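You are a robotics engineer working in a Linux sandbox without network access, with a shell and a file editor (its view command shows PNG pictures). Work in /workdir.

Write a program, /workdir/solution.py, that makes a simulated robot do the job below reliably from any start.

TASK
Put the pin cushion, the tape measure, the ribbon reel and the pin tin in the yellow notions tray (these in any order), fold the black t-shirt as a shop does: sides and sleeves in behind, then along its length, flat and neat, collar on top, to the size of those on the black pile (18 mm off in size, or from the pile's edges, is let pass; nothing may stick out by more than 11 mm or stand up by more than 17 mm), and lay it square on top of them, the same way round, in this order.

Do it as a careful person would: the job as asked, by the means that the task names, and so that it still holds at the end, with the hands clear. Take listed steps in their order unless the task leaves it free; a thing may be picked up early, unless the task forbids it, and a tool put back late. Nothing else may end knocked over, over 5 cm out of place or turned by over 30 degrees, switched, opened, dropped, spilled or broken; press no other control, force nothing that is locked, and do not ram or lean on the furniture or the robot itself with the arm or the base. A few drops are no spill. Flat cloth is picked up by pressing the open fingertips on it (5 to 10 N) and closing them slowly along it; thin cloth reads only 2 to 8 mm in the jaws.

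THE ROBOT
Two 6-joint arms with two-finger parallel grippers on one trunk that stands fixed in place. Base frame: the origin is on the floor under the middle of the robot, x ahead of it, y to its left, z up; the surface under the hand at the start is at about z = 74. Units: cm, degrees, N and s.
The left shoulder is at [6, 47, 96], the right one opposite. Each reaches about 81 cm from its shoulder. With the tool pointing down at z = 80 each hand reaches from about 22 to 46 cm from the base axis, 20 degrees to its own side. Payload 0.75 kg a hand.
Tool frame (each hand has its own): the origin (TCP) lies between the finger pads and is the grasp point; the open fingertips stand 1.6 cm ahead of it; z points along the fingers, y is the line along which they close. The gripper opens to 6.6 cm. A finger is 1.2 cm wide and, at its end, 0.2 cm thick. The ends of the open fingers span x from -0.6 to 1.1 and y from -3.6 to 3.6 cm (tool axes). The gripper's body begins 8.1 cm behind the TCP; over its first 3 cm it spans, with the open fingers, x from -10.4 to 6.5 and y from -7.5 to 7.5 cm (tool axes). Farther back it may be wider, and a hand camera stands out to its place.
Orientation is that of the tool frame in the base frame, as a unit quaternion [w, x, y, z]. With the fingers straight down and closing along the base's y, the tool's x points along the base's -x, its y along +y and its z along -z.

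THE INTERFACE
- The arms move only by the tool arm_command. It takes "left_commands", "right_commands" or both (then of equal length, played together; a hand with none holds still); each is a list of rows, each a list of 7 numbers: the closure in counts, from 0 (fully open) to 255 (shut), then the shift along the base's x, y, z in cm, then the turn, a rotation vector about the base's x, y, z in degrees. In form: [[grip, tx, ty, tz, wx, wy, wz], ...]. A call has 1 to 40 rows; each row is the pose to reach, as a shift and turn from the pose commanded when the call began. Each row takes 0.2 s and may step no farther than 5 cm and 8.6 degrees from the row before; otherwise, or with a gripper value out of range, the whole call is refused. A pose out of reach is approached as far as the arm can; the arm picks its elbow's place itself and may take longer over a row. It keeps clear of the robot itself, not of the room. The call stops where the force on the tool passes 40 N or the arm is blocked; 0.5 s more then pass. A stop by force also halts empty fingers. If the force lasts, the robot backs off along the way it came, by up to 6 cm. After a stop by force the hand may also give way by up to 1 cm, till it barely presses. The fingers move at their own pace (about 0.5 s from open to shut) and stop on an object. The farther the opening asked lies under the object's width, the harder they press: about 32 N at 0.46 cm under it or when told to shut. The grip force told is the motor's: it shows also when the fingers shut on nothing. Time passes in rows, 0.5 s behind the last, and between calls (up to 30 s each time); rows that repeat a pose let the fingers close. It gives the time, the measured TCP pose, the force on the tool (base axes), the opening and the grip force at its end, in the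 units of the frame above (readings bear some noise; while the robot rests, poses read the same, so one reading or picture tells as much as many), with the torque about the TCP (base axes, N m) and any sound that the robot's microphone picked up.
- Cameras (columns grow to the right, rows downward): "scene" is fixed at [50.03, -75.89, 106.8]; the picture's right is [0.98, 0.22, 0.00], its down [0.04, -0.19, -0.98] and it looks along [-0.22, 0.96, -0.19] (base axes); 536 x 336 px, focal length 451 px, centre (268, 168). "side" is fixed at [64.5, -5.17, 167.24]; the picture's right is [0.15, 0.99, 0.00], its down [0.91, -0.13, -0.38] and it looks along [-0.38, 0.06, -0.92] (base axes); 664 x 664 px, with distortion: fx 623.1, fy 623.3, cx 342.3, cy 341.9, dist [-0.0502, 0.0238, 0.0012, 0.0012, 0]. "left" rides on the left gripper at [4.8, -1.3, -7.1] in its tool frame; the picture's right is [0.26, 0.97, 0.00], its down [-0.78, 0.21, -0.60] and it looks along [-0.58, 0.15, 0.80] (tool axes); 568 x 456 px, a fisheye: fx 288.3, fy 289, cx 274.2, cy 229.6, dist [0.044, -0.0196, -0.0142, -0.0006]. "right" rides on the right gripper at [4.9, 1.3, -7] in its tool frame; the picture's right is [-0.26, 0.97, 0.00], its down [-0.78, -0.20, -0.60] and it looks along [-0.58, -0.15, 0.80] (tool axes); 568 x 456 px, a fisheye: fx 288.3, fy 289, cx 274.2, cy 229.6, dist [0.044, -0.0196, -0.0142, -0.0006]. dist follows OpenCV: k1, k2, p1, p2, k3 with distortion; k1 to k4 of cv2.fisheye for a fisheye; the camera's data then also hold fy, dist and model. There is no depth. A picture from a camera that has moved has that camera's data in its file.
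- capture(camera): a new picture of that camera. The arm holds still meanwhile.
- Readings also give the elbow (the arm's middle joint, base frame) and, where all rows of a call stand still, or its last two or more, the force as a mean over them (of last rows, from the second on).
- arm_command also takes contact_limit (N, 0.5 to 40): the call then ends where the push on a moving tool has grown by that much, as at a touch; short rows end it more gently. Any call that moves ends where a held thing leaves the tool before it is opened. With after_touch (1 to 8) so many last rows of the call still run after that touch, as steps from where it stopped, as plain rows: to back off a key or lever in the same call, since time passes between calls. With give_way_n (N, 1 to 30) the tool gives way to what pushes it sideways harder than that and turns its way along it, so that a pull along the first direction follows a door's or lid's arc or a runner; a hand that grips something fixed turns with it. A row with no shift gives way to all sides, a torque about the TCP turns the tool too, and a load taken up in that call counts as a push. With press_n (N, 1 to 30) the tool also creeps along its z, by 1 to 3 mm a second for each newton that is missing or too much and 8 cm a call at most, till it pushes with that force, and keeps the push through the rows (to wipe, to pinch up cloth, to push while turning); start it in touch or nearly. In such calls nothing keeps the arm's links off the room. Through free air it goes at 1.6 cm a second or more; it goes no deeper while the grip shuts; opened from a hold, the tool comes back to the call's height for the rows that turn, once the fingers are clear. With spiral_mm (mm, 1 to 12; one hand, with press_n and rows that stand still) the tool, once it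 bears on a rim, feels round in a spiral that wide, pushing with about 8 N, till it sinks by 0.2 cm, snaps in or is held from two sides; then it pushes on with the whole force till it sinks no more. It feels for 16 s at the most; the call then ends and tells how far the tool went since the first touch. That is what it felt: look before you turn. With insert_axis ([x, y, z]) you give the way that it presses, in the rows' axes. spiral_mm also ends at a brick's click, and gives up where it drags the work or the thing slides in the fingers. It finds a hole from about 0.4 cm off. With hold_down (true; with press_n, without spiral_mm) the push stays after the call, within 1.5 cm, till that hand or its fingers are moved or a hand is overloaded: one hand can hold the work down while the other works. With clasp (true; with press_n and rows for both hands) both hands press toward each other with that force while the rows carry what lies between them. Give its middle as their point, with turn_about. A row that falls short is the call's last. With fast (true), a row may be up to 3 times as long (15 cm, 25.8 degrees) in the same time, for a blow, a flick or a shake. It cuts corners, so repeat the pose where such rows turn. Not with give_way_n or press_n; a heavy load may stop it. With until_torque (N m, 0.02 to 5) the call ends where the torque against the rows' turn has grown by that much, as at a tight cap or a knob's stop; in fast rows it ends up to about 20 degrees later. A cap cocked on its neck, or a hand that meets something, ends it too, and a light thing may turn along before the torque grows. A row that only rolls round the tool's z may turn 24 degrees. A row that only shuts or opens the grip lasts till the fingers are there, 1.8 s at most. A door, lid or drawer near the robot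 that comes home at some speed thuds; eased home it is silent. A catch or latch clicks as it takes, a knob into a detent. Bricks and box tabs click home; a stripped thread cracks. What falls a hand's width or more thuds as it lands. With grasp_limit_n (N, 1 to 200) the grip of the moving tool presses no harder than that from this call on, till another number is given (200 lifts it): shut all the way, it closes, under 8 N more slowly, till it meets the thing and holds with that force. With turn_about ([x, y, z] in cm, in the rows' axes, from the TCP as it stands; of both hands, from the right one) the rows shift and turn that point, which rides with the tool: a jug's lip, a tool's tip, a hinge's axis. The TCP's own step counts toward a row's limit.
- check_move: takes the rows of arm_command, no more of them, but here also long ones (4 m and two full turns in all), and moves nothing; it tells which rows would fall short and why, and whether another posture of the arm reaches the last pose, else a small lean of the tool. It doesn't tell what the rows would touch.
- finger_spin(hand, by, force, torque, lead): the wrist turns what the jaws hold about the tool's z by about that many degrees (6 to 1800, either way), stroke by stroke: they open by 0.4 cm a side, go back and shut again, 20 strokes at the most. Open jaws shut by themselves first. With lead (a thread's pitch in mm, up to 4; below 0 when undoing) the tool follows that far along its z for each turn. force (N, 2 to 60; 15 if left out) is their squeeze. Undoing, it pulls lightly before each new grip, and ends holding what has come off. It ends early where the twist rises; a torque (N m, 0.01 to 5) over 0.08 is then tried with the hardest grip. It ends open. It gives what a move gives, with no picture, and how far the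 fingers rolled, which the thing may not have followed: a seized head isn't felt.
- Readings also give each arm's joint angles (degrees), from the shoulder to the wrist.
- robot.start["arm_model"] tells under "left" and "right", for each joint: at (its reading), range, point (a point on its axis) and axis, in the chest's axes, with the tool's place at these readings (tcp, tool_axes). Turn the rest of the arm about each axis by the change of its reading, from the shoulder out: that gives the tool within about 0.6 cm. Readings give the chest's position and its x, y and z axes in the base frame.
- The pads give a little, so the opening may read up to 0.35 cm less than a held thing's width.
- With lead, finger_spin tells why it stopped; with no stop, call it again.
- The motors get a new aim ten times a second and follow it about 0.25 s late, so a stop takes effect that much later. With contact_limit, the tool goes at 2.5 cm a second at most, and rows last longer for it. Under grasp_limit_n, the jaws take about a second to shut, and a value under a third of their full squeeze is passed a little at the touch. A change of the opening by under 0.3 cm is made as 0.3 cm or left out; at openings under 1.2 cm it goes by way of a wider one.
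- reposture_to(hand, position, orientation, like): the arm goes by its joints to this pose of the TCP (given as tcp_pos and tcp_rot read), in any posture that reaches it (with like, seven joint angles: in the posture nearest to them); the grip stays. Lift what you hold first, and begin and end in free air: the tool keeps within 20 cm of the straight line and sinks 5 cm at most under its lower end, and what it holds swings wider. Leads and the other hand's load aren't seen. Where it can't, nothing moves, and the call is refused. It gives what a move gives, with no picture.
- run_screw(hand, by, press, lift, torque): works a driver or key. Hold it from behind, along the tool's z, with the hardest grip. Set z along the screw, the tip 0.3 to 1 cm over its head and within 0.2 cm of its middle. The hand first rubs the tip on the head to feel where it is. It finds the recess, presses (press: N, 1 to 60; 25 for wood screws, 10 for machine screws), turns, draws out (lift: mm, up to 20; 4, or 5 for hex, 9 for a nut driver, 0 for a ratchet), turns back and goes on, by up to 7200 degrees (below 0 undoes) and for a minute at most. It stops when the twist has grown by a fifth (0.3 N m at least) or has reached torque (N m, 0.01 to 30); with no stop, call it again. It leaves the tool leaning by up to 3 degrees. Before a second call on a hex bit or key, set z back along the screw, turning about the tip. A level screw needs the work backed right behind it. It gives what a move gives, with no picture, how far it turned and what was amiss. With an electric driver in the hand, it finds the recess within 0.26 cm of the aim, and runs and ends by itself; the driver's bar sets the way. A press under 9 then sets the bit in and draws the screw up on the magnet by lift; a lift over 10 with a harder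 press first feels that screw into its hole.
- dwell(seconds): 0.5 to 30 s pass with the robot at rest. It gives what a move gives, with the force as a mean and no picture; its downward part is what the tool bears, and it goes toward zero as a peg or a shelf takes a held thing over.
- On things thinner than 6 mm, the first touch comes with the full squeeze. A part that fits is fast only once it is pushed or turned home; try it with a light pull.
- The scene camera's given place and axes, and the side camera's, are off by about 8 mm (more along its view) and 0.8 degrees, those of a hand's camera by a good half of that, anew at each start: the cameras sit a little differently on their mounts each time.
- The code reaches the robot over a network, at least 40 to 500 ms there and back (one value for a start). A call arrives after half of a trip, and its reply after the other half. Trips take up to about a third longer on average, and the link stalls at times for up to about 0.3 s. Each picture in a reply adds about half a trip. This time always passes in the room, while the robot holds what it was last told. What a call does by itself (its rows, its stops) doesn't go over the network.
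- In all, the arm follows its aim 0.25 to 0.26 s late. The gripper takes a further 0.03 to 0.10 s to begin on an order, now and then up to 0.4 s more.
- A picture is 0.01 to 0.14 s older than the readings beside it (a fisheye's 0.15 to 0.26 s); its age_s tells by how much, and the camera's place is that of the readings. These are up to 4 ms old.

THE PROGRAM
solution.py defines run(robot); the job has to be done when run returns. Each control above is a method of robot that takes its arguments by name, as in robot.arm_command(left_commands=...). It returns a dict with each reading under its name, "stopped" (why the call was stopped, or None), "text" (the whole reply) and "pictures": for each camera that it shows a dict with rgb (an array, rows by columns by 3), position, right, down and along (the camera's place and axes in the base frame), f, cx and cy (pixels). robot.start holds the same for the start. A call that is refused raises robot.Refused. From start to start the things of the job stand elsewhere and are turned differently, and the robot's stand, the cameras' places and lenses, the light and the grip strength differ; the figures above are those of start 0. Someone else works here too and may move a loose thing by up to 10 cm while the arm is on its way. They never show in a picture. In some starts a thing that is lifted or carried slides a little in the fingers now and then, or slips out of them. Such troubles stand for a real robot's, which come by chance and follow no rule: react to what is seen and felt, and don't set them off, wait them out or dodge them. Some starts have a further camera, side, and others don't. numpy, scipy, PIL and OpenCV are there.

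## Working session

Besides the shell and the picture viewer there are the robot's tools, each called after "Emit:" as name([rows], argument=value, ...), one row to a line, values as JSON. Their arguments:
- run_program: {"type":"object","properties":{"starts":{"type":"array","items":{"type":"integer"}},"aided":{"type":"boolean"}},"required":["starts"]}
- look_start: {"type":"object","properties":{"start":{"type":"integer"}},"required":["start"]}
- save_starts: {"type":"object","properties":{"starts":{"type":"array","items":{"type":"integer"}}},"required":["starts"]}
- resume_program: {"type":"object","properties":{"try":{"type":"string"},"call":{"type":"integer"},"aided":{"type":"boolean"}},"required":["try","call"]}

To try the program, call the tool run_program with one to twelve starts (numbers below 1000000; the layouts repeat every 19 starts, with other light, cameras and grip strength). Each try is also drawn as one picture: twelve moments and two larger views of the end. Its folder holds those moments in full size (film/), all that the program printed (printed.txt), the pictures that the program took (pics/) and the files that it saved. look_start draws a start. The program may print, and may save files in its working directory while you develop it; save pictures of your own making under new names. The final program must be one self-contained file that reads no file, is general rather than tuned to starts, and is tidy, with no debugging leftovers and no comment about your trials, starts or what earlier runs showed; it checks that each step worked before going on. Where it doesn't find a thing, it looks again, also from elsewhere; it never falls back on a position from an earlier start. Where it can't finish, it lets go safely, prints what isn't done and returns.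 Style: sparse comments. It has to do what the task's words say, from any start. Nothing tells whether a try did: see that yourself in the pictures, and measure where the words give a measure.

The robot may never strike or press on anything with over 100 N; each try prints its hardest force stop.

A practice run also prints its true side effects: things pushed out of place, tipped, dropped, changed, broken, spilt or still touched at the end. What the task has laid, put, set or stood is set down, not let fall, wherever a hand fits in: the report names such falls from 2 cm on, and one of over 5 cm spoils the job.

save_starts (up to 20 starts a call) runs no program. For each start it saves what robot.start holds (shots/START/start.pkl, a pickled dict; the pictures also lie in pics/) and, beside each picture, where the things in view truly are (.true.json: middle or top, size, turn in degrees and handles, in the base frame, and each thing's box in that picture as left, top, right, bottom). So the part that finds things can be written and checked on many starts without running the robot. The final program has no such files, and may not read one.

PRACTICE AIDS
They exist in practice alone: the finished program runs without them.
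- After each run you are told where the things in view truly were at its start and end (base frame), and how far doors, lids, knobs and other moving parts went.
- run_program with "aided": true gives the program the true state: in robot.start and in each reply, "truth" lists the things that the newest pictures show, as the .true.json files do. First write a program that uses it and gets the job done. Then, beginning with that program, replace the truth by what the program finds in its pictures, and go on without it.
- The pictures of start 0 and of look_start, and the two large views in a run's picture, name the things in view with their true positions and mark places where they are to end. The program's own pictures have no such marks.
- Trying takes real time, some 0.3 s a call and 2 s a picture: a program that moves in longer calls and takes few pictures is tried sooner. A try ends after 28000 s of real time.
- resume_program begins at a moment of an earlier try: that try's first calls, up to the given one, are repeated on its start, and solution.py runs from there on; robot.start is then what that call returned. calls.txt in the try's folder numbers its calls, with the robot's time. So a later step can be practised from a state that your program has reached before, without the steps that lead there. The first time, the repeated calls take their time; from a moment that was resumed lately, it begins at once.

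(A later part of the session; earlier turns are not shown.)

```bash
cd /workdir; cat dev/d_cloth.py dev/d_a_pile.py
```

```text
# ---------------------------------------------------------------- handling cloth

GATHER = 5.6


def level_tool(hand, xy, yaw):
    """The orientation nearest to tool(yaw), either way round, that reaches xy with both fingertips level."""
    outward = radial(hand, xy)
    turn = wrap(yaw - outward, 180)
    for share in (1, 0.8, 0.6, 0.4, 0.2, 0):
        for tilt in range(0, 46 if share == 0 else 40, 3):
            rot = tool(outward + share * turn, tilt)
            if Posture(hand, at(xy, TABLE), rot).lack(1.5) == 0:
                return rot
    return tool(outward, 45)


def yaw_of(rot):
    return heading(rot.apply([-1.0, 0, 1.0]))


def pressing(hand, xy, rot):
    """The height to ask for so that the fingertips bear on the table: the arm is stiffer near its shoulder."""
    return TABLE - 0.2 + 0.9 * abs(rot.apply([1.0, 0, 0])[2]) + np.clip(0.015 * (55 - distance(hand, xy)), 0, 0.35)


class Slip(Trouble):
    """The cloth got away or does not lie as it should; it can be taken up anew."""


class Frame:
    """A place and a heading on the table; points in it are given as (ahead, left)."""

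    def __init__(self, origin, yaw):
        self.origin, self.yaw = np.array(origin[:2], float), yaw

    def place(self, ahead, left):
        return self.origin + turned([ahead, left], self.yaw)

    def local(self, points):
        return turned(points - self.origin, -self.yaw)


class Cloth:
    """Sees the shirt on the table, pinches it up and lets it go."""

    def __init__(self, arms, eyes, pictures, near, left_end):
        self.arms, self.eyes, self.near = arms, eyes, near
        self.takes = self.lays = 0
        self.chart = Chart(near + 0.3, near + 58, -55, min(left_end - 1, 48), 0.3)
        chart = Chart(near + 1, near + 58, -88, 25, 0.4)
        share, count = votes(pictures, chart, TABLE + 1, lambda colour: ~pale(colour) & ~yellow(colour))
        solid = ndimage.binary_fill_holes((share > 0.85) & (count > 1))
        blobs = sorted(chart.blobs(chart.grown(chart.grown(solid, -4), 4), 120)[:2], key=lambda b: chart.y[b].mean())
        if len(blobs) < 2:
            raise Trouble("the shirt and the pile could not be told apart")
        middle, yaw, length, width = chart.box(blobs[0])
        self.pile = Pile(arms, eyes, near, (*middle, wrap(yaw, 90)))

    def without_pile(self, picture, chart):
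        scale = (picture.place[2] - TABLE) / (picture.place[2] - TABLE - self.pile.height)
        corners = np.vstack([self.pile.corners(), picture.place[:2] + scale * (self.pile.corners() - picture.place[:2])])
        cells = cv2.convexHull(np.round((corners - chart.origin)[:, ::-1] / chart.cell).astype(np.int32))
        return ~chart.grown(cv2.fillConvexPoly(np.zeros(chart.x.shape, np.uint8), cells, 1), 1.2)

    def silhouette(self, pictures):
        """Sets the shirt's mask on the chart, and the mask of its print; False if it is not in the pictures."""
        chart = self.chart
        black, bright = np.zeros((2, *chart.x.shape), bool)
        for p in pictures:
            colour, seen = p.top(chart, TABLE + 0.3)
            seen &= self.without_pile(p, chart)
            black |= seen & dark(colour)
            bright |= seen & ~dark(colour)
        blobs = chart.blobs(chart.grown(chart.grown(black & ~bright, -0.4), 0.4), 40)
        if blobs:
            self.mask, self.pictures, self.seen = blobs[0], pictures, black | bright
            self.print = chart.grown(chart.grown(self.mask & bright, -0.6), 0.6)
        return bool(blobs)

    def survey(self):
        """Looks at the shirt with both hands, from elsewhere if it does not show."""
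        x = np.clip(self.near + 7, 33, 39)
        for y, yaw in ((14, -15), (34, 5)):
            if self.silhouette(self.eyes.look({h: ((x, y * s, 112), tool(yaw * s)) for h, s in SIDE.items()})):
                return
        raise Trouble("the shirt is not to be seen")

    def extreme(self, direction):
        edge = outline(self.chart, self.mask)
        return edge[np.argmax(edge @ direction)]

    def corner(self, tip, depth=1.6):
        """The place to pinch a tip of the silhouette, and the heading into the cloth there."""
        around = self.mask & (np.linalg.norm(self.chart.xy - tip, axis=-1) < 4)
        inward = unit(self.chart.xy[around].mean(0) - tip)
        return tip + depth * inward, heading(inward)

    def covered(self, frame, ahead, left):
        """The share of an oblong, given by its ranges in a frame, that the silhouette covers."""
        points = np.stack(np.meshgrid(np.arange(*ahead, 0.5), np.arange(*left, 0.5)), -1)
        return float(self.chart.sample(self.mask, frame.origin + turned(points, frame.yaw)).mean())

    def holds(self, hand):
        return self.arms.grip[hand] == SHUT and self.arms.width(hand) > 0.04

    def grasp(self, down, shut):
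        """Plays the way down and the closing; True if all these hands then hold cloth."""
        self.arms.move(down)
        if not self.arms.move(shut, rest=1, grasp_limit_n=200):
            self.arms.move({h: [(None, None, SHUT)] for h in shut}, rest=2)
        return all(map(self.holds, shut))

    def gather(self, grasps, base=0.0):
        """grasps: {hand: (xy, rot)}. Presses the open fingertips on the cloth, base above the table, and shuts them."""
        down, shut = {}, {}
        for h, (xy, rot) in grasps.items():
            z = pressing(h, xy, rot) + base
            down[h] = [(at(xy, z + dz), rot, counts(GATHER)) for dz in (8, 2.2, 0.8, 0)]
            shut[h] = [(at(xy, z + 0.3 * s), None, counts(GATHER * (1 - s))) for s in (0.2, 0.4, 0.6, 0.8, 1)]
        return self.grasp(down, shut)

    def pinch(self, grasps):
        """grasps: {hand: (xy, yaw)}. Gathers the cloth there, closing across that heading as far as the reach allows."""
        return self.gather({h: (xy, level_tool(h, xy, yaw)) for h, (xy, yaw) in grasps.items()})

    def pegs(self, grasps, depth=1.8, margin=0.8):
        """grasps: {hand: (place on the outline, heading into the cloth, rot)}. Pinches the edge from outside, deeper after a miss."""
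        for more in (0.0, 1.0, 2.0):
            down, shut, opening = {}, {}, depth + margin + more
            for h, (edge, into, rot) in grasps.items():
                if not self.holds(h):
                    closing = rot.apply([0, 1.0, 0])
                    closing *= np.sign(closing[:2] @ along(into))
                    onward, inside = at(unit(closing[:2]), 0), at(along(into), 0)
                    outer = at(edge, pressing(h, edge, rot) - 0.1 * more) - margin * onward
                    outer += (1.3 + more) * (inside - (inside @ onward) * onward)
                    down[h] = [(outer + opening / 2 * closing + dz * UP, rot, counts(opening)) for dz in (4 if more else 7, 2.2, 0.8, 0)]
                    shut[h] = [(outer + 0.75 * s * opening * onward + (1 - s) * opening / 2 * closing, None, counts(opening * (1 - s)))
                               for s in (0.25, 0.5, 0.75, 1)]
            if self.grasp(down, shut):
                return True
        self.let_go(grasps)
        return False

    def bear(self, paths, hands=HANDS, **options):
        """A move with cloth in these hands."""
        if not self.arms.move(paths, **options) or not all(map(self.holds, hands)):
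            raise Slip("the shirt slipped from the fingers")

    def let_go(self, hands, opening=4.0, lift=7.0):
        self.arms.move({h: [(None, None, counts(opening)), (self.arms.aim[h][0] + lift * UP, None, None)] for h in hands})

    def lay_down(self, hands, onward, far=3.5):
        """Opens the fingers and strokes the pinched edge flat in a heading."""
        stroke = at(far * along(onward), 0)
        self.arms.move({h: [(None, None, counts(2.4))] + [(self.arms.aim[h][0] + share * stroke + dz * UP, None, None)
                                                           for share, dz in ((0.7, 0), (1, 2), (1, 7))] for h in hands}, step=2.5)

    def shove(self, start, goal, ahead, half, thickness=0.3):
        """Slides the shirt from one frame to another, under a light press of both hands side by side."""
        z = TABLE + thickness
        self.arms.move({h: [(at(start.place(ahead, half * s), z + dz), tool(-45 * s, 35), counts(2.0)) for dz in (6, 1.3, 0)]
                        for h, s in SIDE.items()})
        self.arms.move({h: [(at(goal.place(ahead, half * s), z + dz), None, None) for dz in (0, 1.5, 6)]
                        for h, s in SIDE.items()}, step=1.8)


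# ---------------------------------------------------------------- the pile

SLAB, RIM, GYRATION = 2.07, 1.2, 10.2
SQUARE = np.array([[1, 1], [1, -1], [-1, -1], [-1, 1]])


def outline(chart, mask):
    contour = max(cv2.findContours(mask.astype(np.uint8), cv2.RETR_EXTERNAL, cv2.CHAIN_APPROX_NONE)[0], key=len)
    return chart.xy[contour[:, 0, 1], contour[:, 0, 0]]


def long_axis(points):
    return heading(np.linalg.eigh(np.cov(points.T))[1][:, -1])


def fit_rectangle(layers, pose, size, give):
    """Pose (x, y, heading) and size of the rectangle that the nearest of each point's layers lies on."""
    def misses(v):
        off = off_square(layers, v[:2], v[2], v[3:] / 2).min(0)
        return np.r_[np.sign(off) * np.sqrt(np.log1p((off / 0.5) ** 2)), (v[:2] - pose[:2]), (v[3:] - size) / give]

    v = least_squares(misses, np.r_[pose, size], max_nfev=40).x
    return v[:3], v[3:]


def pushed(pose, size, face, lever, slant, travel, opening=JAWS):
    """The pile's pose, and the fingers' place and heading, after a push that far right of a face's middle."""
    half = np.where(face % 2, size[1], size[0]) / 2 + RIM
    turn = np.degrees(travel * (lever * np.cos(np.radians(slant)) - half * np.sin(np.radians(slant))) / GYRATION ** 2)
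    way = pose[..., 2] + 90 * face + turn
    middle = pose[..., :2] + (travel * np.sinc(turn / 360))[..., None] * along(way + slant - turn / 2)
    lever = np.clip(lever, opening / 2 - 7.9, 7.9 - opening / 2)
    fingers = middle - half[..., None] * along(way) - lever[..., None] * along(way + 90)
    return np.concatenate([middle, (pose[..., 2] + turn)[..., None]], -1), fingers, way


def strain(hand, fingers, way):
    """The price of a push in a heading: some where the fingers have to lean, much where they cannot get to."""
    offset = fingers - SHOULDER[hand][:2]
    reach = np.linalg.norm(offset, axis=-1)
    limit = 61.5 + np.clip(4.5 + 13 * (offset * along(way)).sum(-1) / reach, 0, 4.5)
    return 0.12 * np.maximum(reach - 59.5, 0) + 0.4 * np.maximum(np.maximum(reach - limit, 29.5 - fingers[..., 0]), 0) ** 2


class Pile:
    """The pile is beyond the left hand's reach, so it is slid to where both hands can lay the shirt on it, and back."""

    def __init__(self, arms, eyes, near, pose):
        self.arms, self.eyes, self.near = arms, eyes, near
        self.pose, self.size, self.height = np.array(pose, float), np.array([22.6, 20.2]), 3 * SLAB
        self.home, self.print, self.mark, self.beside, self.overhang = None, None, None, None, 0.0
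        self.station = np.array([np.clip(39, near + 9, near + 19), -6, 0])

    def corners(self):
        return self.pose[:2] + turned(SQUARE * self.size / 2, self.pose[2])

    def sight(self):
        """From a picture from above: the pile's outline and its print, and a function that places such points at a height."""
        yaw = radial("right", self.pose) - 10
        picture, = self.eyes.look({"right": (at(self.pose[:2] - 7 * along(yaw), TABLE + 37), tool(yaw, -6))})
        chart = Chart.around(self.pose, 32, 0.2)
        colour, seen = picture.top(chart, TABLE)
        seen &= chart.x > self.near + 0.5
        if self.beside:
            seen &= off_square(chart.xy, *self.beside) > 0.6
        solid = ndimage.binary_fill_holes(chart.grown(chart.grown(dark(colour) & seen, 0.8), -0.8))
        blobs = chart.blobs(chart.grown(chart.grown(solid, -1.5), 1.5), 150)
        if not blobs:
            raise Trouble("the pile is not to be seen")
        blob = min(blobs, key=lambda b: norm(chart.xy[b].mean(0) - self.pose[:2]))
        edge = outline(chart, blob)
        bright = chart.grown(blob, -1.0) & seen & (shade(colour) > 1.25 * np.median(shade(colour)[blob]))
        patches = chart.blobs(chart.grown(chart.grown(bright, -0.6), 0.6), 15)
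        foot, high = picture.place[:2], picture.place[2] - TABLE
        return (edge[chart.sample(chart.grown(seen, -0.8), edge) > 0.5], chart.xy[patches[0]] if patches else [],
                lambda points, z: foot + (points - foot) * (1 - z / high))

    def measure(self):
        """Fits the pile's box to its outline, and notes the place and the axis of the print on top."""
        for _ in range(3):
            before = self.pose
            edge, patch, raised = self.sight()
            layers = np.array([raised(edge, z) for z in (1.0, self.height / 2, self.height - 0.8)])
            middle, _, yaw = cv2.minAreaRect(layers[1].astype(np.float32))
            axis = before[2] + wrap(long_axis(patch) - before[2], 180) if len(patch) else before[2]
            self.print = np.r_[raised(patch, self.height).mean(0), axis] if len(patch) else None
            guess = np.r_[middle, axis + wrap(yaw - axis, 90)] if self.top() is self.pose else self.top()
            self.pose, size = fit_rectangle(layers, guess, self.size + self.overhang, 0.4 if self.home is None else 0.02)
            self.size = size - self.overhang
            if norm(self.pose[:2] - before[:2]) < 4:
                break

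    def find(self):
        """Measures the pile where it stands; the print lies toward the fold, away from the collar."""
        self.measure()
        if self.print is not None:
            if (self.print[:2] - self.pose[:2]) @ along(self.pose[2]) > 0:
                self.pose[2] = wrap(self.pose[2] + 180)
            self.mark = np.r_[turned(self.print[:2] - self.pose[:2], -self.pose[2]), wrap(self.print[2] - self.pose[2], 180)]
        self.home = self.pose.copy()

    def top(self):
        """The pose of the top shirt, told by its print."""
        if self.mark is None or self.print is None:
            return self.pose
        yaw = self.pose[2] + wrap(self.print[2] - self.mark[2] - self.pose[2], 180)
        return np.r_[self.print[:2] - turned(self.mark[:2], yaw), yaw]

    def options(self, poses, pushes, goal):
        """For each pose and push: the pose that it leads to, its price, and the hand that makes it."""
        face, lever, slant, travel = pushes.T
        strains = np.zeros((2, len(poses), len(pushes)))
        for share in (0, 0.5, 1):
            ends, fingers, way = pushed(poses[:, None], self.size, face, lever, slant, share * travel)
            strains = np.maximum(strains, [strain(h, fingers - 2 * (share == 0) * along(way), way) for h in HANDS])
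        strains[0] += 100 * (self.arms.grip["left"] == SHUT)
        astray = (ends[..., 0] < min(self.near + 14, goal[0] - 2)) | (ends[..., 1] > max(goal[1], self.pose[1]) + 3)
        astray |= ends[..., 1] < min(goal[1], self.pose[1]) - 5
        if self.beside:
            astray |= (ends[..., 1] > -28) & (ends[..., 0] + 0.13 * np.abs(ends[..., 2]) > max(goal[0] + 3, self.pose[0] * (self.pose[1] > -28)))
        price = 1 + (0.015 + 0.0005 * abs(slant)) * travel + ((ends[..., 2] - poses[:, 2:]) / 100) ** 2 + strains.min(0)
        price += 0.06 * np.maximum(ends[..., 0] - goal[0] - 5, 0) + 50 * astray
        return ends, price, 1 - strains[::-1].argmin(0)

    def plan(self, goal, leeway):
        """The first push (hand, face, lever, slant, travel) on the cheapest way to a pose; None if no push is worth making."""
        def left_over(poses):
            return 1.5 * ((wrap(poses - goal) / leeway) ** 2).sum(-1)

        cell = leeway / 2
        travels = cell[0] * np.array([1, 2, 3, 4.5, 6, 8, 10.5, 14])
        pushes = np.array(list(product(range(4), np.linspace(-6.9, 6.9, 7), (-14, 0, 14), travels)))
        pushes = pushes[abs(pushed(np.zeros(3), self.size, *pushes.T)[0][:, 2]) < 75]
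        poses, costs, firsts = self.pose[None], np.zeros(1), np.zeros((1, 0))
        best, least, visited = None, left_over(self.pose), []
        for depth in range(9):
            ends, price, hands = self.options(poses, pushes, goal)
            firsts = np.repeat(firsts, len(pushes), 0) if depth else np.c_[hands[0], pushes]
            poses, costs = ends.reshape(-1, 3), (costs[:, None] + price).ravel()
            total = costs + left_over(poses)
            if total.min() < least:
                best, least = firsts[total.argmin()], total.min()
            keep = np.flatnonzero((costs + 1 < least) & (costs < costs.min() + 4))
            keep = keep[np.argsort(costs[keep])]
            cells, cheapest = np.unique(np.round(wrap(poses[keep] - goal) / cell) @ [1, 1e3, 1e6], return_index=True)
            keep = keep[cheapest[~np.isin(cells, visited)]]
            keep, visited = keep[np.argsort(total[keep])[:2500]], np.r_[visited, cells]
            if not len(keep):
                break
            poses, costs, firsts = poses[keep], costs[keep], firsts[keep]
        return None if best is None else (HANDS[int(best[0])], *best[1:])

    def push(self, hand, face, lever, slant, travel):
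        """Pushes with the flanks of both open fingers, tips below the lowest shirt's rim, which also keeps the shirts in line."""
        arms = self.arms
        opening = JAWS
        for _ in range(2):
            ends, fingers, ways = pushed(self.pose, self.size, face, lever, slant, np.linspace(0, travel, 9), opening)
            fingers, ways = np.vstack([fingers[0] - 3 * along(ways[0]), fingers]), np.r_[ways[0], ways]
            flip = 180 * (abs(wrap(ways[5] - radial(hand, fingers[5]))) > 110)
            rots = [leaning(hand, at(xy, TABLE), tool(way + flip, 17, way)) for xy, way in zip(fingers, ways)]
            slopes = np.abs([rot.as_matrix()[2, :2] for rot in rots])
            opening = min(opening, 0.45 / (slopes[:, 1].max() + 1e-6))
        path = [(at(xy, TABLE + 0.2 + slope @ [0.9, opening / 2]), rot, counts(opening)) for xy, rot, slope in zip(fingers, rots, slopes)]
        start, rot, _ = path[0]
        if arms.move({hand: [(at(start, TABLE + 18), rot, counts(opening)), (start + 3 * UP, rot, None), path[0]]}):
            arms.move({hand: path[1:]}, step=1.4, turn=4, rest=1)
        got = int(np.linalg.norm(fingers - arms.tip(hand)[:2], axis=1).argmin())
        self.last = arms.tip(hand), ways[got], opening
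        end = arms.aim[hand][0] - at(2.5 * along(ways[got]), -0.3)
        arms.move({hand: [(end, None, None), (at(end, TABLE + 17), None, None)]})
        if hand == "left":
            arms.rest(hand)
        self.pose = ends[max(got - 1, 0)]
        self.measure()

    def slide(self, goal, leeway):
        """Pushes the pile to a pose; returns how many times the leeway is left."""
        for _ in range(14):
            push = self.plan(goal, leeway)
            if push is None:
                break
            self.push(*push)
        return norm(wrap(self.pose - goal) / leeway)

    def fetch(self):
        """Brings the pile before the robot, with its collars away."""
        if self.home is None:
            self.find()
        else:
            self.measure()
        if self.slide(self.station, np.array([2, 4, 8])) > 2.2:
            raise Trouble("the pile could not be slid within reach")

    def topped(self, size):
        """Notes that one more shirt, of that size, lies on the pile."""
        self.overhang, self.height, self.mark = np.maximum(size - self.size, 0), self.height + SLAB, None

    def put_back(self):
        if self.home is not None:
            self.measure()
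            self.slide(self.home, np.array([4, 4, 16]))
            if self.slide(self.home, np.array([0.9, 0.9, 3.5])) > 5:
                raise Trouble("the pile could not be slid back to its place")
```

```bash
cd /workdir; cat dev/d_spread.py
```

```text
# ---------------------------------------------------------------- spreading the shirt out

LENGTH, HALF = 48.5, 17.2
SHAPE = np.array([[-1.3, 0], [-1, 3], [0, 5.2], [-5.5, 17.5], [-9, 24.5], [-18.5, 21.5], [-19.5, HALF], [-LENGTH, HALF]])


class Spreader(Cloth):
    """Works the shirt from any heap to lying flat, face down, with its hem toward the robot."""

    def trail(self, hand):
        """Lets the shirt hang from one hand, then draws it out over the table, so that its lowest point trails last."""
        s, free, arms = SIDE[hand], other(hand), self.arms
        x = max(self.near + 15, 38)
        top = np.array([x, s * (47 - np.sqrt(70 ** 2 - (x - 6) ** 2)), 132])
        end = np.array([x - 8, top[1] + 57 * s, 91])
        self.bear({hand: [(arms.aim[hand][0] + 8 * UP, None, None), (top, tool(radial(hand, top), 60), None), STILL, STILL,
                          (end, tool(radial(hand, end), 15), None)],
                   free: [(arms.aim[free][0] + 8 * UP, None, OPEN), ((x - 10, -38 * s, 104), tool(), None), STILL, STILL,
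                          ((x - 5, -5 * s, 104), tool(), None)]}, [hand], rest=2)
        return unit(top[:2] - end[:2])

    def take_lowest(self, hand, way):
        watch = self.arms.aim[hand]
        for depth in (1.5, 2.5, 4):
            if self.silhouette([self.eyes.picture(hand)]):
                log("LOWEST", hand, self.extreme(way))
                side_shot(self.arms)
                if self.pinch({hand: self.corner(self.extreme(way), depth)}):
                    return
                self.let_go([hand])
                self.arms.go(hand, *watch, OPEN, rest=2)
            else:
                self.arms.go(hand, watch[0] - at(3 * depth * way, -4), rest=2)
        raise Slip("the shirt's lowest point could not be pinched")

    def chain(self, hand):
        """From one hold, the hands take the lowest point in turn, till they have two corners far apart."""
        for _ in range(3):
            self.take_lowest(other(hand), self.trail(hand))
            span, hand = norm(self.arms.tip("left") - self.arms.tip("right")) + 2, other(hand)
            log("SPAN", span)
            if span > 47:
                break
        self.stretch(span, self.near + 3.5, 35)
        self.lays = 0

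    def side_by_side(self, span, yaws, toward, points, shift=0.0, **options):
        """Moves both hands, span apart, through points (x, z, tilt)."""
        self.bear({h: [((x, s * span / 2 + shift, z), tool(yaws[h], tilt, -toward * s), None) for x, z, tilt in points]
                   for h, s in SIDE.items()}, **options)

    def raise_both(self, z):
        self.bear({h: [(at(self.arms.aim[h][0], z), None, None)] for h in HANDS})

    def stretch(self, span, end, drop, shift=0.0):
        """Hangs the shirt between the hands and lays it down toward the robot."""
        end = max(end, 26.5)
        far = min(end + drop + 3, 75 - 0.45 * abs(shift))
        self.raise_both(92)
        self.side_by_side(span, {"left": -50, "right": 50}, 50,
                          [(48, TABLE + drop + 8, 40), (far, TABLE + drop + 4, 50), (end, TABLE + 2, 10)], shift)
        self.let_go(HANDS)

    def span(self, grasped):
        """How far apart the hands can hold what they have just taken from the table."""
        if not grasped:
            self.let_go(HANDS)
            raise Slip("a corner of the shirt could not be pinched")
        return norm(self.arms.aim["left"][0] - self.arms.aim["right"][0]) + 0.6

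    def neighbours(self):
        """If the shirt lies folded along a diagonal: two corners next to each other, and the hand that gets the far one."""
        tips = {h: self.extreme([-0.4, s]) for h, s in SIDE.items()}
        fold = Frame((tips["left"] + tips["right"]) / 2, heading(tips["left"] - tips["right"]) - 90)
        far = self.extreme(along(fold.yaw))
        ahead, left = fold.local(far)
        log("diagonal?", tips, ahead, left)
        hand = "left" if left > 0 else "right"
        if norm(tips["left"] - tips["right"]) > 46 and 19 < ahead < 39 and abs(left) < 22 and distance(hand, far) < 73:
            return {**tips, hand: far}, hand

    def lay_by_neighbours(self, tips, hand):
        """Two sleeves leave the hem far off; the nearer pair of a sleeve and a hem corner leaves it at that hand's side."""
        span = self.span(self.pinch({h: self.corner(tip) for h, tip in tips.items()}))
        if span > 41:
            self.stretch(span, self.near - 1.5, 38)
        else:
            self.stretch(span, max(self.near + 3.5, 31.5), 36, -8 * SIDE[hand])

    def hem(self):
        """Frame in the middle of the hem, heading out of the shirt, and half its length, if the hem lies open."""
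        found = []
        for out in range(0, 360, 15):
            left, right = self.extreme(along(out + 45)), self.extreme(along(out - 45))
            edge, half = Frame((left + right) / 2, heading(left - right) - 90), norm(left - right) / 2
            if abs(half - HALF) < 1.8 and max(left[0], right[0]) > self.near + 1.5:
                missing = 1 - self.covered(edge, (-15, -1.5), (2 - half, half - 2))
                beside = sum(self.covered(edge, (-15, -1.5), side) for side in ((half + 2.5, half + 6), (-half - 6, -half - 2.5)))
                beyond = self.covered(edge, (1.5, 4), (-half, half))
                if missing < 0.06 and beside < 0.1 and beyond < 0.1:
                    found.append((abs(half - HALF) + 10 * (missing + beside + beyond), edge, half))
        log("hem?", [(f[0], f[1].origin, f[1].yaw, f[2]) for f in found[:1] + found[-1:]])
        return min(found, key=lambda f: f[0])[1:] if found else None

    def use_hem(self, edge, half):
        """Lays the shirt by its hem if both corners can be had; else brings them nearer, or takes one of them."""
        ends = [(edge.place(0, s * half), edge.yaw - 135 * s) for s in (1, -1)]
        corners = min((dict(zip(HANDS, pair)) for pair in (ends, ends[::-1])),
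                      key=lambda pair: sum(distance(h, pair[h][0]) ** 2 for h in HANDS))
        reach = {h: distance(h, corners[h][0]) for h in HANDS}
        if all(reach[h] < 68.5 and corners[h][0][0] > max(self.near + 1, 24.5, 0.6 * reach[h] - 11) for h in HANDS):
            self.lay_by_hem(corners)
        elif abs(wrap(edge.yaw)) < 40:
            self.shove(edge, Frame((min(edge.origin[0] - 2, 59), 0), 0), -9, 11)
        else:
            hand = max(HANDS, key=lambda h: corners[h][0][0])
            self.lays += 9 * (not self.pinch({hand: self.corner(corners[hand][0])}))

    def lay_by_hem(self, corners):
        """Hangs the shirt from the corners of its hem and draws it down toward the robot in one sweep."""
        line = heading(corners["left"][0] - corners["right"][0])
        rots = {h: level_tool(h, corners[h][0], line) for h in HANDS}
        span = self.span(self.pegs({h: (*corners[h], rots[h]) for h in HANDS}))
        yaws = {h: np.copysign(90, wrap(yaw_of(rots[h]) + 90 - line)) for h in HANDS}
        self.raise_both(88)
        self.side_by_side(span, yaws, 22, [(48, 125, 60)])
        self.side_by_side(span, yaws, 22, [(71, 124, 80), (69, 116, 72), (50, 97, 45), (30, 77, 10), (24.5, 75.3, 0)], step=4.6, turn=8)
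        self.lay_down(HANDS, 180, 1.5)

    def fit_shape(self):
        """Frame between the collar's tips of a shirt that lies flat, collar away; None if it does not."""
        sheet = Chart(-75, 25, -45, 45, 0.3)
        polygon = (np.vstack([SHAPE, SHAPE[::-1] * [1, -1]]) - sheet.origin)[:, ::-1] / sheet.cell
        inside = cv2.fillPoly(np.zeros(sheet.x.shape, np.uint8), [np.round(polygon).astype(np.int32)], 1)
        depth = sheet.cell * (ndimage.distance_transform_edt(inside) - ndimage.distance_transform_edt(1 - inside))
        edge = outline(self.chart, self.mask)
        edge = edge[(edge[:, 0] > self.near + 1.5) & (self.chart.sample(self.chart.grown(self.seen, -1.0), edge) > 0.5)]
        if self.chart.area(self.mask) < 900:
            return None

        def misses(pose):
            return sheet.sample(depth, Frame(pose, pose[2]).local(edge))

        start = [edge[:, 0].max(), self.chart.y[self.mask].mean(), 0]
        pose = least_squares(misses, start, loss="cauchy", x_scale=[1, 1, 2], max_nfev=40).x
        frame = Frame(pose, pose[2])
        body = np.abs(frame.local(edge)[:, 1]) < HALF + 2
        log("flat?", pose, np.percentile(np.abs(misses(pose)[body]), [50, 90, 100]), self.chart.area(self.print))
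        if np.percentile(np.abs(misses(pose)[body]), 90) < 2 and abs(frame.yaw) < 20:
            return frame

    def take_any(self):
        """Pinches a tip within reach: the one farthest from the shirt's middle, and the next time the one farthest ahead."""
        middle = self.chart.xy[self.mask].mean(0)
        hand = "right" if middle[1] < 3 else "left"
        self.arms.rest(other(hand))
        self.silhouette(self.pictures + [self.eyes.look_at(hand, middle, 38, -10 * SIDE[hand])])
        edge = outline(self.chart, self.mask)
        score = edge[:, 0] if self.takes % 2 else np.linalg.norm(edge - middle, axis=1)
        score = score - 5 * np.maximum(np.linalg.norm(edge - SHOULDER[hand][:2], axis=1) - 68, 0)
        score -= 5 * np.maximum(max(self.near, 25) + 2 - edge[:, 0], 0)
        self.takes += 1
        for depth in (1.5, 4, 7):
            if self.pinch({hand: self.corner(edge[score.argmax()], depth)}):
                return
            self.let_go([hand])

    def advance(self):
        """One step toward the flat lay, chosen by how the shirt lies; returns its frame once it is flat and face down."""
        for hand in HANDS:
            if self.holds(hand):
                return self.chain(hand)
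        self.survey()
        side_shot(self.arms)
        frame = self.fit_shape()
        if frame and self.chart.area(self.print) < 10:
            return frame
        self.lays += 1
        if frame:
            # Face up: with the hands on each other's sides of the shirt, the next lay comes out face down.
            self.pinch({"right": (frame.place(max(self.near + 4, 31) - frame.origin[0], 11), 70)})
        elif self.lays < 7 and (hem := self.hem()):
            self.use_hem(*hem)
        elif self.lays < 3 and (pair := self.neighbours()):
            self.lay_by_neighbours(*pair)
        else:
            self.take_any()
```

```bash
cd /workdir; cat dev/e_fold.py
```

```text
# ---------------------------------------------------------------- folding

FOLDED = np.array([23.3, 20.4])
PATIENCE = 760.0


def inward(hand, yaw, tilt=24):
    """Closing along the heading yaw and leaning off the other hand, so that the two fit side by side."""
    return tool(yaw - 90 * SIDE[hand], tilt)


class Folder(Spreader):

    def pat(self, pats, z=TABLE):
        """pats: {hand: [(xy, rot)]}. Presses the open fingertips down there to set the creases."""
        paths = {h: [] for h in pats}
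        for h in pats:
            for xy, rot in pats[h]:
                lean = 0.9 * norm(leaning(h, at(xy, z), rot).apply([0, 0, 1.0])[:2])
                paths[h] += [(at(xy, z + lean + dz), rot, counts(5.0)) for dz in (5.5, 1.5, -0.3, -0.3, 5.5)]
        self.arms.move(paths)

    def outline_frame(self, yaw, size):
        """Frame in the middle of the oblong silhouette, with its length and its width."""
        chart = self.chart
        core = chart.grown(chart.grown(self.mask, -2), 2)
        middle, angle, *_ = chart.box(core)
        pose, size = fit_rectangle(outline(chart, self.mask)[None], (*middle, yaw + wrap(angle - yaw, 90)), np.array(size), 3.0)
        frame = Frame(pose, pose[2])
        ahead = frame.local(chart.xy[self.mask])[:, 0]
        return Frame(frame.place((ahead.max() + ahead.min()) / 2, 0), pose[2]), np.ptp(ahead) + chart.cell, size[1] + chart.cell

    def end_of(self, frame, left, sign):
        """How far ahead (sign 1) or back (sign -1) the silhouette reaches on a line along the frame."""
        points = frame.local(self.chart.xy[self.mask])
        return sign * (np.max(sign * points[np.abs(points[:, 1] - left) < 0.7, 0], initial=-99) + self.chart.cell / 2)

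    def side_of(self, frame, ahead, sign):
        """How far to the left (sign 1) or the right (sign -1) the silhouette reaches, for each step along the frame."""
        points = frame.local(self.chart.xy[self.mask])
        return np.array([np.max(sign * points[np.abs(points[:, 0] - a) < 0.5, 1], initial=0) for a in ahead]) + self.chart.cell / 2

    def flip(self, hand, tip, frame, across, ahead=None, closing=None):
        """Pegs a tip of the silhouette and lays it over in a low arc, as a mirror at across / 2 from the frame's axis would."""
        arms, s = self.arms, SIDE[hand]
        into = self.corner(tip)[1]
        rot = level_tool(hand, tip, (into if closing is None else closing) + 90)
        if not self.pegs({hand: (tip, into, rot)}, 2.0):
            return
        start, yaw = arms.aim[hand][0][:2], yaw_of(rot)
        here = frame.local(start)
        goal = frame.place(here[0] if ahead is None else ahead, s * min(across - s * here[1], s * here[1] - 2))
        turn, lean = np.clip(wrap(2 * (frame.yaw - yaw)), -90, 90), 0 if ahead is None else 15
        low = 1.3 + np.clip(2 * (distance(hand, goal) - 70.5), 0, 4)
        arc = [(at(start + a * (goal - start), TABLE + 0.27 * norm(goal - start) * (1 - abs(2 * a - 1) ** 1.6) + low * min(1, 4 * a)),
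                tool(yaw + a * turn, lean * a, frame.yaw + 90 * s), None) for a in np.linspace(0, 1, 9)[1:]]
        self.bear({hand: arc}, [hand], step=3)
        self.let_go([hand], 2.5)

    def fold_sleeves(self, frame):
        """Returns the frame between the collar's tips, with both sleeves laid over the back."""
        goal = Frame((np.clip(64.5, self.near + 35, self.near + 40.5), 0), 0)
        for _ in range(3):
            if norm(frame.origin - goal.origin) > 2:
                step = Frame((max(goal.origin[0], frame.origin[0] - 7), 0), 0)
                self.shove(frame, step, max(self.near + 4, 32) - step.origin[0], 12)
                self.survey()
                frame = self.fit_shape() or step
        for h, s in SIDE.items():
            for _ in range(3):
                self.flip(h, self.extreme(turned([0.25, s], frame.yaw)), frame, 21.0)
                self.survey()
                side = self.side_of(frame, np.arange(-4, -19, -1), s)
                log("SIDES", side[::2].round(1))
                if side.max() < 12.3:
                    break
            else:
                raise Slip("a sleeve would not stay folded in")
        return frame

    def fold_sides(self, frame):
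        """Slides the hem onto the table and lays its corners over."""
        goal = Frame((max(self.near + 2.5, 28) + LENGTH, 0), 0)
        self.shove(frame, goal, 63.5 - goal.origin[0], 8.5, 0.7)
        self.survey()
        back = self.end_of(goal, 0, -1)
        levels = np.r_[back + np.arange(43, 24, -2), back + 5]
        left, right = self.side_of(goal, levels, 1), self.side_of(goal, levels, -1)
        slope, middle = np.polyfit(levels - back, (left - right) / 2, 1, w=np.r_[np.ones(10), 2.0 * (left[-1] + right[-1] > 28)])
        frame = Frame(goal.place(back, middle), np.degrees(np.arctan(slope)))
        log("HEM", frame.origin, frame.yaw, left[-1], right[-1])
        for h, s in SIDE.items():
            for _ in range(3):
                tip = self.extreme(turned([-0.4, s], frame.yaw))
                log("CORNER", h, frame.local(tip))
                if s * frame.local(tip)[1] > 11.6:
                    self.flip(h, tip, frame, 18.8, 0.9, frame.yaw - 75 * s)
                    self.survey()

    def fold_lengthwise(self):
        frame, length, width = self.outline_frame(0, (46, 21))
        sides = np.array([self.side_of(frame, np.arange(19, -22, -2), s) for s in (1, -1)])
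        lefts = {h: s * (width / 2 - 2.2) for h, s in SIDE.items()}
        hem = {h: self.end_of(frame, lefts[h], -1) for h in HANDS}
        log("STRIP", frame.origin, frame.yaw, length, width, hem, sides[:, ::2].round(1))
        side_shot(self.arms)
        if length < LENGTH - 4 or abs(width - FOLDED[1]) > 2.3 or np.abs(sides - width / 2).max() > 2:
            raise Slip("the sides are not folded in straight")
        if not self.pegs({h: (frame.place(hem[h], lefts[h]), frame.yaw, inward(h, frame.yaw)) for h in HANDS}, 2.0):
            raise Slip("the hem could not be pinched")
        line = Frame(frame.place((24 - frame.origin[0]) / along(frame.yaw)[0], 0), frame.yaw)
        top = length / 2 - np.mean(list(hem.values())) - 10.5
        self.carry(lefts, [(line, 2.5, 5), (line, -1, 20), (line, 0.3 * top, 20), (line, top - 12, 14)], rest=2)
        line, top = self.collar_end(line, top)
        self.carry(lefts, [(line, top - 8.2, 9), (line, top - 3.4, 4), (line, top - 1.3, 1.8)], step=2)
        self.lay_down(HANDS, line.yaw)

    def carry(self, lefts, points, step=3.0, **options):
        """Moves both hands side by side through points (frame, ahead, height over the table)."""
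        self.bear({h: [(at(f.place(ahead, lefts[h]), TABLE + z), inward(h, f.yaw), None) for f, ahead, z in points]
                   for h in HANDS}, step=step, **options)

    def collar_end(self, line, top):
        """Looks past the held hem: the line through the middle of the shoulders, and how far along it the collar ends."""
        chart = Chart(top - 6, top + 6, -15, 15, 0.2)
        window = Chart(0, 1, 0, 1, 0.2)
        window.xy, window.x = line.origin + turned(chart.xy, line.yaw), chart.x
        black = np.ones(chart.x.shape, bool)
        for h in HANDS:
            colour, seen = self.eyes.picture(h).top(window, TABLE + 0.5)
            black &= dark(colour) | ~seen
        points = chart.xy[chart.blobs(chart.grown(chart.grown(black, -0.2), 0.2), 1)[0]]
        end = points[:, 0].max()
        band = points[np.abs(points[:, 0] - end + 3.8) < 0.6, 1]
        log("COLLAR end", top, end, band.min(), band.max(), line.place(end, (band.min() + band.max()) / 2))
        if abs(end - top) > 5 or not 17 < np.ptp(band) < 24:
            return line, top
        return Frame(line.place(0, (band.min() + band.max()) / 2), line.yaw), end

    def bundle(self):
        """Frame, length and width of the folded shirt on the table."""
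        self.survey()
        frame, length, width = self.outline_frame(0, (24, 21))
        widest = np.abs(frame.local(self.chart.xy[self.mask])[:, 1]).max()
        log("BUNDLE", frame.origin, frame.yaw, length, width, widest)
        side_shot(self.arms)
        if not 21 < length < 28 or abs(width - FOLDED[1]) > 2.2 or widest > width / 2 + 2:
            raise Slip("the shirt is not folded to size")
        return frame, length, width

    def turn_round(self):
        """Sets the creases, twists the folded shirt half round under one hand, and slides it away to make room for the pile."""
        frame, length, width = self.bundle()
        self.pat({h: [(frame.place(a, s * (width / 2 - 1.3)), inward(h, frame.yaw)) for a in (length / 2 - 4.5, length / 2 - 13.5)]
                  for h, s in SIDE.items()})
        self.arms.rest("right")
        spot = np.array([max(self.near + 12, 44), 7.0])
        rot = level_tool("left", frame.origin, radial("left", frame.origin))
        self.arms.move({"left": [(at(frame.origin, TABLE + z), rot, OPEN) for z in (8, 3, 0.9)]
                        + [(at(spot, TABLE + z), rot, None) for z in (0.8, 3, 5)]}, step=2.5)
        yaw = radial("left", spot) - 95
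        self.arms.move({"left": [(at(spot, TABLE + z), tool(yaw), OPEN) for z in (5, 2.5, 0.8)]})
        self.arms.move({"left": [(at(spot, TABLE + 0.8), tool(yaw + a), None) for a in np.linspace(0, 189 - frame.yaw, 5)[1:]]
                        + [(at(spot, TABLE + z), None, None) for z in (3, 8)]}, step=2.5, turn=6)
        frame = self.bundle()[0]
        goal = Frame((self.pile.station[0] + 28, 0), 0)
        self.shove(frame, goal, 62 - goal.origin[0], 8, 0.9)
        frame, *size = self.bundle()
        self.pile.beside = frame.origin, frame.yaw, np.array(size) / 2
        self.arms.rest("left")

    def fold(self):
        """Folds the shirt, beginning anew where a step fails."""
        while self.arms.reply["time_s"] < PATIENCE:
            try:
                log("STEP")
                if frame := self.advance():
                    log("FLAT")
                    self.fold_sides(self.fold_sleeves(frame))
                    self.fold_lengthwise()
                    return self.turn_round()
            except Slip as slip:
                log("SLIP", slip)
                if not any(map(self.holds, HANDS)):
                    self.arms.withdraw()
        raise Trouble("the shirt could not be folded neatly")


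# ---------------------------------------------------------------- onto the pile

INSET, BITE = 4.8, 3.6


def edge_on(hand, yaw, pitch, dip):
    """Fingers pointing at the other hand and dipping, then turned over about the line between the hands."""
    return Rot.from_euler("yz", [pitch, yaw], degrees=True) * tool(0, 90 - dip, -90 * SIDE[hand])


class Stacker(Folder):

    def scoop(self, frame, ahead, press):
        """Slips a finger under each side of the folded shirt and shuts on it; returns the pitch that the reach demands."""
        down, shut, opening, dip = {}, {}, 6.4, 56
        sides = {h: self.side_of(frame, [ahead], s)[0] for h, s in SIDE.items()}
        lag = min(range(0, -31, -3), key=lambda pitch: sum(
            Posture(h, at(frame.place(ahead, s * (sides[h] - BITE)), TABLE), edge_on(h, frame.yaw, pitch, dip)).lack()
            for h, s in SIDE.items()))
        for h, s in SIDE.items():
            rot = edge_on(h, frame.yaw, lag, dip)
            closing = rot.apply([0, -s, 0])

            def pose(inside, width, dz):
                xy = frame.place(ahead, s * (sides[h] - inside))
                return at(xy, pressing(h, xy, rot) + dz) + width / 2 * closing, rot, counts(width)

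            down[h] = [pose(-1, opening, dz) for dz in (7, 2, 0.5, -press)]
            shut[h] = [pose(k * (BITE + 1) - 1, (1 - k) * opening, 0.8 * max(k - 0.35, 0) - press) for k in np.linspace(0, 1, 7)[1:]]
        self.grasp(down, shut)
        return lag

    def take_bundle(self):
        """Takes the open end by both sides; the jaws' opening tells whether they have all its layers."""
        for press in (0.5, 0.75, 1.0):
            frame, length, width = self.bundle()
            lag = self.scoop(frame, INSET - length / 2, press)
            grips = np.array([frame.local(self.arms.aim[h][0][:2]) for h in HANDS])
            log("TAKE", lag, grips, [self.arms.width(h) for h in HANDS])
            if min(map(self.arms.width, HANDS)) > 0.3:
                return Frame(frame.place(*grips.mean(0)), frame.yaw), np.ptp(grips[:, 1]) / 2, lag, width
            self.let_go(HANDS, 6.4)
        raise Slip("the folded shirt could not be taken up")

    def turn_over(self, half, points, **options):
        """Moves both hands, twice half apart, through points (frame, ahead, height over the table, pitch, dip)."""
        self.bear({h: [(at(f.place(ahead, s * half), TABLE + z), edge_on(h, f.yaw, pitch, dip), None)
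                       for f, ahead, z, pitch, dip in points] for h, s in SIDE.items()}, lean=False, **options)

    def lay_on_pile(self):
        """Hangs the folded shirt taut from its open end and lays it on the pile fold first, which turns it face up."""
        pile, arms = self.pile, self.arms
        frame, half, lag, width = self.take_bundle()
        goal, end = Frame(pile.top(), pile.top()[2]), FOLDED[0] / 2
        top, high = pile.height, pile.height + FOLDED[0] + 1.6 - INSET
        log("TOP", pile.top(), pile.mark)
        pile.beside = None
        try:
            self.turn_over(half, [(frame, -1.5, 5, lag + 8, 40)], step=3)
            self.turn_over(width / 2 - 0.2, [(frame, -3.5, 12, lag + 35, 18)], step=3, rest=2)
            half = norm(arms.tip("left") - arms.tip("right")) / 2 + 0.1
            log("TAUT", width / 2 - 0.2, half)
            self.turn_over(half, [(frame, -4.5, 20, lag + 62, 3), (frame, -5, high + 3, 75, 0),
                                  (goal, -end - 0.4, high + 3, 80, 12)], step=3, rest=3)
            side_shot(arms, "scene")
            self.turn_over(half, [(goal, -end - 0.4, high, 85, 12), (goal, 2.1 - end, high - 2.5, 95, 10),
                                  (goal, end - INSET - 4.5, top + 5.5, 150 + lag, -12),
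                                  (goal, end - INSET + 0.8, top + 1.5, 175 + lag, -25)], step=2)
        except Slip:
            arms.move({h: [(at(arms.aim[h][0], TABLE + 14), None, None)] for h in HANDS}, lean=False)
            raise
        finally:
            self.slip_out(goal.yaw)
        return goal

    def slip_out(self, yaw):
        """Opens the fingers, draws them out sideways and turns the hands back."""
        paths = {}
        for h, s in SIDE.items():
            tip, rot = self.arms.aim[h]
            up, back = rot.apply([0, 1.0, 0]), -rot.apply([0, 0, 1.0])
            up *= np.sign(up[2])
            paths[h] = [(tip + 1.3 * up + far * back, None, counts(2.6)) for far in (0, 5)] + [(tip + 8 * back + 8 * UP, None, None)]
            paths[h] += [(None, tool(yaw, 45, yaw - 90 * s) * Rot.from_euler("z", s * roll, degrees=True), None) for roll in (-100, 0)]
        self.arms.move(paths, lean=False, step=2.5)

    def smooth(self, goal):
        """Pats the shirt on the pile flat, from its middle out to its sides."""
        z, last = TABLE + self.pile.height - 0.2, max(-9.7, self.near - 0.5 - goal.origin[0])
        flanks = {h: [(goal.place(a, 5.5 * s), tool(goal.yaw - 90 * s)) for a in (-5, 1)] for h, s in SIDE.items()}
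        self.arms.rest("left")
        self.pat({"right": [(goal.place(a, 0), tool(goal.yaw)) for a in (6.5, 2, -2, -6, last)] + flanks["right"]}, z)
        self.arms.rest("right")
        self.pat({"left": flanks["left"]}, z)
        self.pat({h: [(goal.place(a, 8 * s), inward(h, goal.yaw)) for a in (-7.2, 4.8, -1.2)] for h, s in SIDE.items()}, z)
        self.arms.rest("left")

    def inspect(self, goal):
        """The size of the shirt's outline on the pile; it has to lie there square and face up."""
        edge, patch, raised = self.pile.sight()
        edge = raised(edge, self.pile.height + 1.1)
        pose, size = fit_rectangle(edge[None], (*goal.origin, goal.yaw), FOLDED, 3.0)
        out = off_square(edge, pose[:2], pose[2], size / 2).max()
        log("ONPILE", goal.local(pose[:2]), pose[2] - goal.yaw, size, out, len(patch) and goal.local(raised(patch, self.pile.height + 2).mean(0)))
        side_shot(self.arms)
        side_shot(self.arms, "scene")
        if not len(patch) or np.abs(size - FOLDED).max() > 3 or out > 2.5 or norm(pose[:2] - goal.origin) > 2:
            raise Slip("the shirt does not lie neatly on the pile")
        return size

    def take_off(self):
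        """Gets the shirt into the left hand, from on the pile or beside it, and holds it out of the pile's way."""
        arms, pile = self.arms, self.pile
        arms.withdraw()
        for _ in range(3):
            middle = pile.pose[:2]
            if not self.gather({"left": (middle, level_tool("left", middle, 0))}, pile.height):
                self.let_go(["left"])
                self.survey()
                edge = outline(self.chart, self.mask)
                crowded = 3 * np.maximum(6 - off_square(edge, middle, pile.pose[2], pile.size / 2), 0)
                tips = {h: edge[np.argmin(np.linalg.norm(edge - SHOULDER[h][:2], axis=1) + crowded)] for h in HANDS}
                hand = "left" if distance("left", tips["left"]) < 67 else "right"
                arms.rest(other(hand))
                if self.pinch({hand: self.corner(tips[hand], 2.5)}) and hand == "right":
                    arms.move({hand: [(arms.aim[hand][0] + 35 * UP, None, None), (at(middle, TABLE + 35), None, None),
                                      (at(middle, TABLE + pile.height + 5), None, None)]})
            if self.holds("left"):
                arms.move({"left": [(at(arms.aim["left"][0], 128), None, None), ((42, 22, 130), tool(-30, 50), None)]})
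                pile.beside = None
                return
            arms.withdraw()
        raise Trouble("the shirt could not be taken up anew")

    def stack(self):
        """Folds the shirt and lays it on the pile; if it does not land well, it is taken off and folded anew."""
        pile = self.pile
        while True:
            self.fold()
            pile.fetch()
            try:
                goal = self.lay_on_pile()
                self.smooth(goal)
                return pile.topped(self.inspect(goal))
            except Slip as slip:
                log("SLIP", slip)
                if self.arms.reply["time_s"] > PATIENCE:
                    pile.topped(FOLDED)
                    raise
            self.take_off()
            pile.measure()
            pile.slide(pile.home, np.array([4, 4, 16]))
```

```bash
cd /workdir; cat dev/f_main.py dev/dbg.py
```

```text
# ---------------------------------------------------------------- the job

def attempt(arms, what, step):
    """Does a step and takes the hands clear; if it fails, says so and returns False."""
    try:
        try:
            step()
        finally:
            arms.withdraw()
    except Exception as trouble:
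        log("FAILED", what, __import__("traceback").format_exc())
        print("Not done: %s (%s)" % (what, trouble))
        return False
    return True


def work(arms):
    eyes = Eyes(arms)
    pictures = eyes.calibrate()
    near, left_end = table_edges(pictures)
    notions = Notions(arms, eyes, pictures, near, left_end)
    shirt = Stacker(arms, eyes, pictures, near, left_end)
    keep(arms=arms, eyes=eyes, notions=notions, cloth=shirt, pile=shirt.pile)
    arms.rest("right")
    if attempt(arms, "putting the notions in the tray, and all that follows", notions.clear_away):
        attempt(arms, "folding the shirt and laying it on the pile", shirt.stack)
        attempt(arms, "putting the pile back", shirt.pile.put_back)
    if attempt(arms, "putting the tray back", notions.put_back_tray):
        attempt(arms, "keeping the notions in the tray", lambda: notions.clear_away(aside=False))
    log("END"); shirt.pile.sight()
    side_shot(arms)
    side_shot(arms, "scene")


def run(robot):
    arms = Arms(robot)
    attempt(arms, "finding the things, and all that follows", lambda: work(arms))


import time as _time, pickle as _pickle
_T0 = _time.time()
_N = [0]
_DATA = []
_TRUTH = {}
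_LAST = []
def _fmt(x):
    if isinstance(x, (np.ndarray, float, np.floating)): return np.round(x, 2).tolist()
    if isinstance(x, (tuple, list)): return [_fmt(v) for v in x]
    if isinstance(x, dict): return {k: _fmt(v) for k, v in x.items()}
    return x
def log(*a):
    with open("log.txt", "a") as f:
        print("[%4.0f]" % (_time.time() - _T0), *[_fmt(x) for x in a], file=f)
def _keep(name, *what):
    with open(name, "ab") as f:
        _pickle.dump(what, f)
_play0 = Arms.play
_STATE = {}
def _snapshot():
    out = {}
    for k, o in _STATE.items():
        out[k] = (type(o).__name__, {a: v for a, v in vars(o).items() if a not in ("robot", "arms", "eyes", "clear", "check", "mask", "pictures", "seen", "fold", "notions", "pile") and (a, k) != ("print", "cloth")})
        d = out[k][1]
        if "reply" in d: d["reply"] = {a: v for a, v in d["reply"].items() if a not in ("pictures", "truth", "text", "arm_model")}
        if "chart" in d: c = d["chart"]; d["chart"] = (c.x[0, 0], c.x[-1, 0] + c.cell / 2, c.y[0, 0], c.y[0, -1] + c.cell / 2, c.cell)
    try: _pickle.dumps(out)
    except Exception as e: return log("NOSNAP", e)
    _keep("state.pkl", _N[0], out)
def restore(robot, **classes):
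    import base64
    _, name, (n, state, (e, cl)) = min(_pickle.loads(base64.b64decode(_RESUME)), key=lambda r: abs(r[0] - robot.start["time_s"]))
    _LAST.append(name); globals()["WHICH"] = name; _LAST.clear(); log("RESUME", name, robot.start["time_s"], _time.time())
    _N[0] = n
    _keep("calib.pkl", e, cl)
    for k, (cls, d) in state.items():
        o = _STATE[k] = object.__new__(classes.get(k) or globals()[cls])
        vars(o).update(d)
        if "chart" in d: o.chart = Chart(*d["chart"])
    for k, o in _STATE.items():
        if k != "arms": o.arms = _STATE["arms"]
        if k not in ("arms", "eyes"): o.eyes = _STATE["eyes"]
    _STATE["cloth"].pile = _STATE["pile"]
    vars(_STATE["pile"]).setdefault("overhang", 0.0)
    vars(_STATE["cloth"]).setdefault("lays", 0)
    vars(_STATE["pile"]).setdefault("mark", None)
    vars(_STATE["pile"]).setdefault("print", None)
    _STATE["arms"].robot = robot
    vars(_STATE["arms"]).setdefault("unsure", set(HANDS))
    _STATE["eyes"].clear = {h: cv2.imdecode(np.frombuffer(c, np.uint8), 0) for h, c in cl.items()}
    return _STATE
def keep(**k):
    _STATE.update(k)
    log("table", k["cloth"].near, k["notions"].aside, "pile", k["pile"].pose, "tray", k["notions"].tray)
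def _play1(self, rows, options):
    before = dict(self.sent)
    ok = _play0(self, rows, options)
    _N[0] += 1
    for h in rows[-1]:
        p, r = self.aim[h]
        log("#%d t=%.1f" % (_N[0], self.reply["time_s"]), h[0], len(rows), "to", np.round(p, 1), "tilt %d" % np.degrees(np.arccos(min(1, -r.as_matrix()[2, 2]))), "err", np.round(self.tip(h) - p, 1),
            "F", np.round(self.reply[h + "_force"]).astype(int), "w", self.width(h), options or "", self.reply["stopped"] or "", "" if ok else "NOTOK")
    if not ok or "out of reach" in self.reply["text"] or "sound" in self.reply["text"]:
        log("TEXT", [l for l in self.reply["text"].split("\n") if not l.startswith(("left_", "right_", "chest", "time_s", "left j", "right j"))])
    _keep("moves.pkl", _N[0], before, rows, {k: v for k, v in self.reply.items() if k not in ("pictures", "truth")}, dict(self.sent), dict(self.grip))
    _snapshot()
    return ok
Arms.play = _play1
def _shot1(self, hand):
    reply = self.arms.robot.capture(camera=hand)
    _LAST[:] = reply.get("truth", [])
    _N[0] += 1
    for t in reply.get("truth", []):
        _TRUTH[t["name"]] = t
    t = [x for x in reply.get("truth", []) if x["name"] == "black t-shirt"]
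    log("#%d pic" % _N[0], hand, t and {k: t[0].get(k) for k in ("own_corners", "neck", "lies_open", "top_z")} or "")
    _keep("shots.pkl", _N[0], hand, {k: v for k, v in reply["pictures"][hand].items() if k != "rgb"}, self.arms.reading(hand), reply.get("truth"))
    return Picture(reply["pictures"][hand], hand, *self.arms.reading(hand))
Eyes.shot = _shot1
_fit0 = fit_errors
def fit_errors(pictures, clear):
    e, n = _fit0(pictures, clear)
    log("calib", n, e)
    _keep("calib.pkl", e, {h: cv2.imencode(".png", c)[1].tobytes() for h, c in clear.items()})
    return e, n
def side_shot(arms, cam="side"):
    reply = arms.robot.capture(camera=cam)
    _N[0] += 1
    for t in reply.get("truth", []):
        _TRUTH[t["name"]] = t
    t = [x for x in reply.get("truth", []) if x["name"] == "black t-shirt"]
    log("#%d pic" % _N[0], cam, t and {k: t[0].get(k) for k in ("own_corners", "neck", "lies_open", "top_z")} or "")
_measure0, _push0 = Pile.measure, Pile.push
def _measure1(self):
    p = _measure0(self)
    log("PILE", self.pose, self.size, np.r_[getattr(self, 'last', (0, 0))], [t["centre"][:2] + [t["yaw"] + 90] for t in sorted(_LAST, key=lambda t: t.get("centre", [0] * 3)[2]) if "folded" in t["name"]])
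    return p
def _push1(self, *a):
    log("PUSH", a[1:], "expect", pushed(self.pose, self.size, *a[1:])[0])
    _push0(self, *a)
Pile.measure, Pile.push = _measure1, _push1
```

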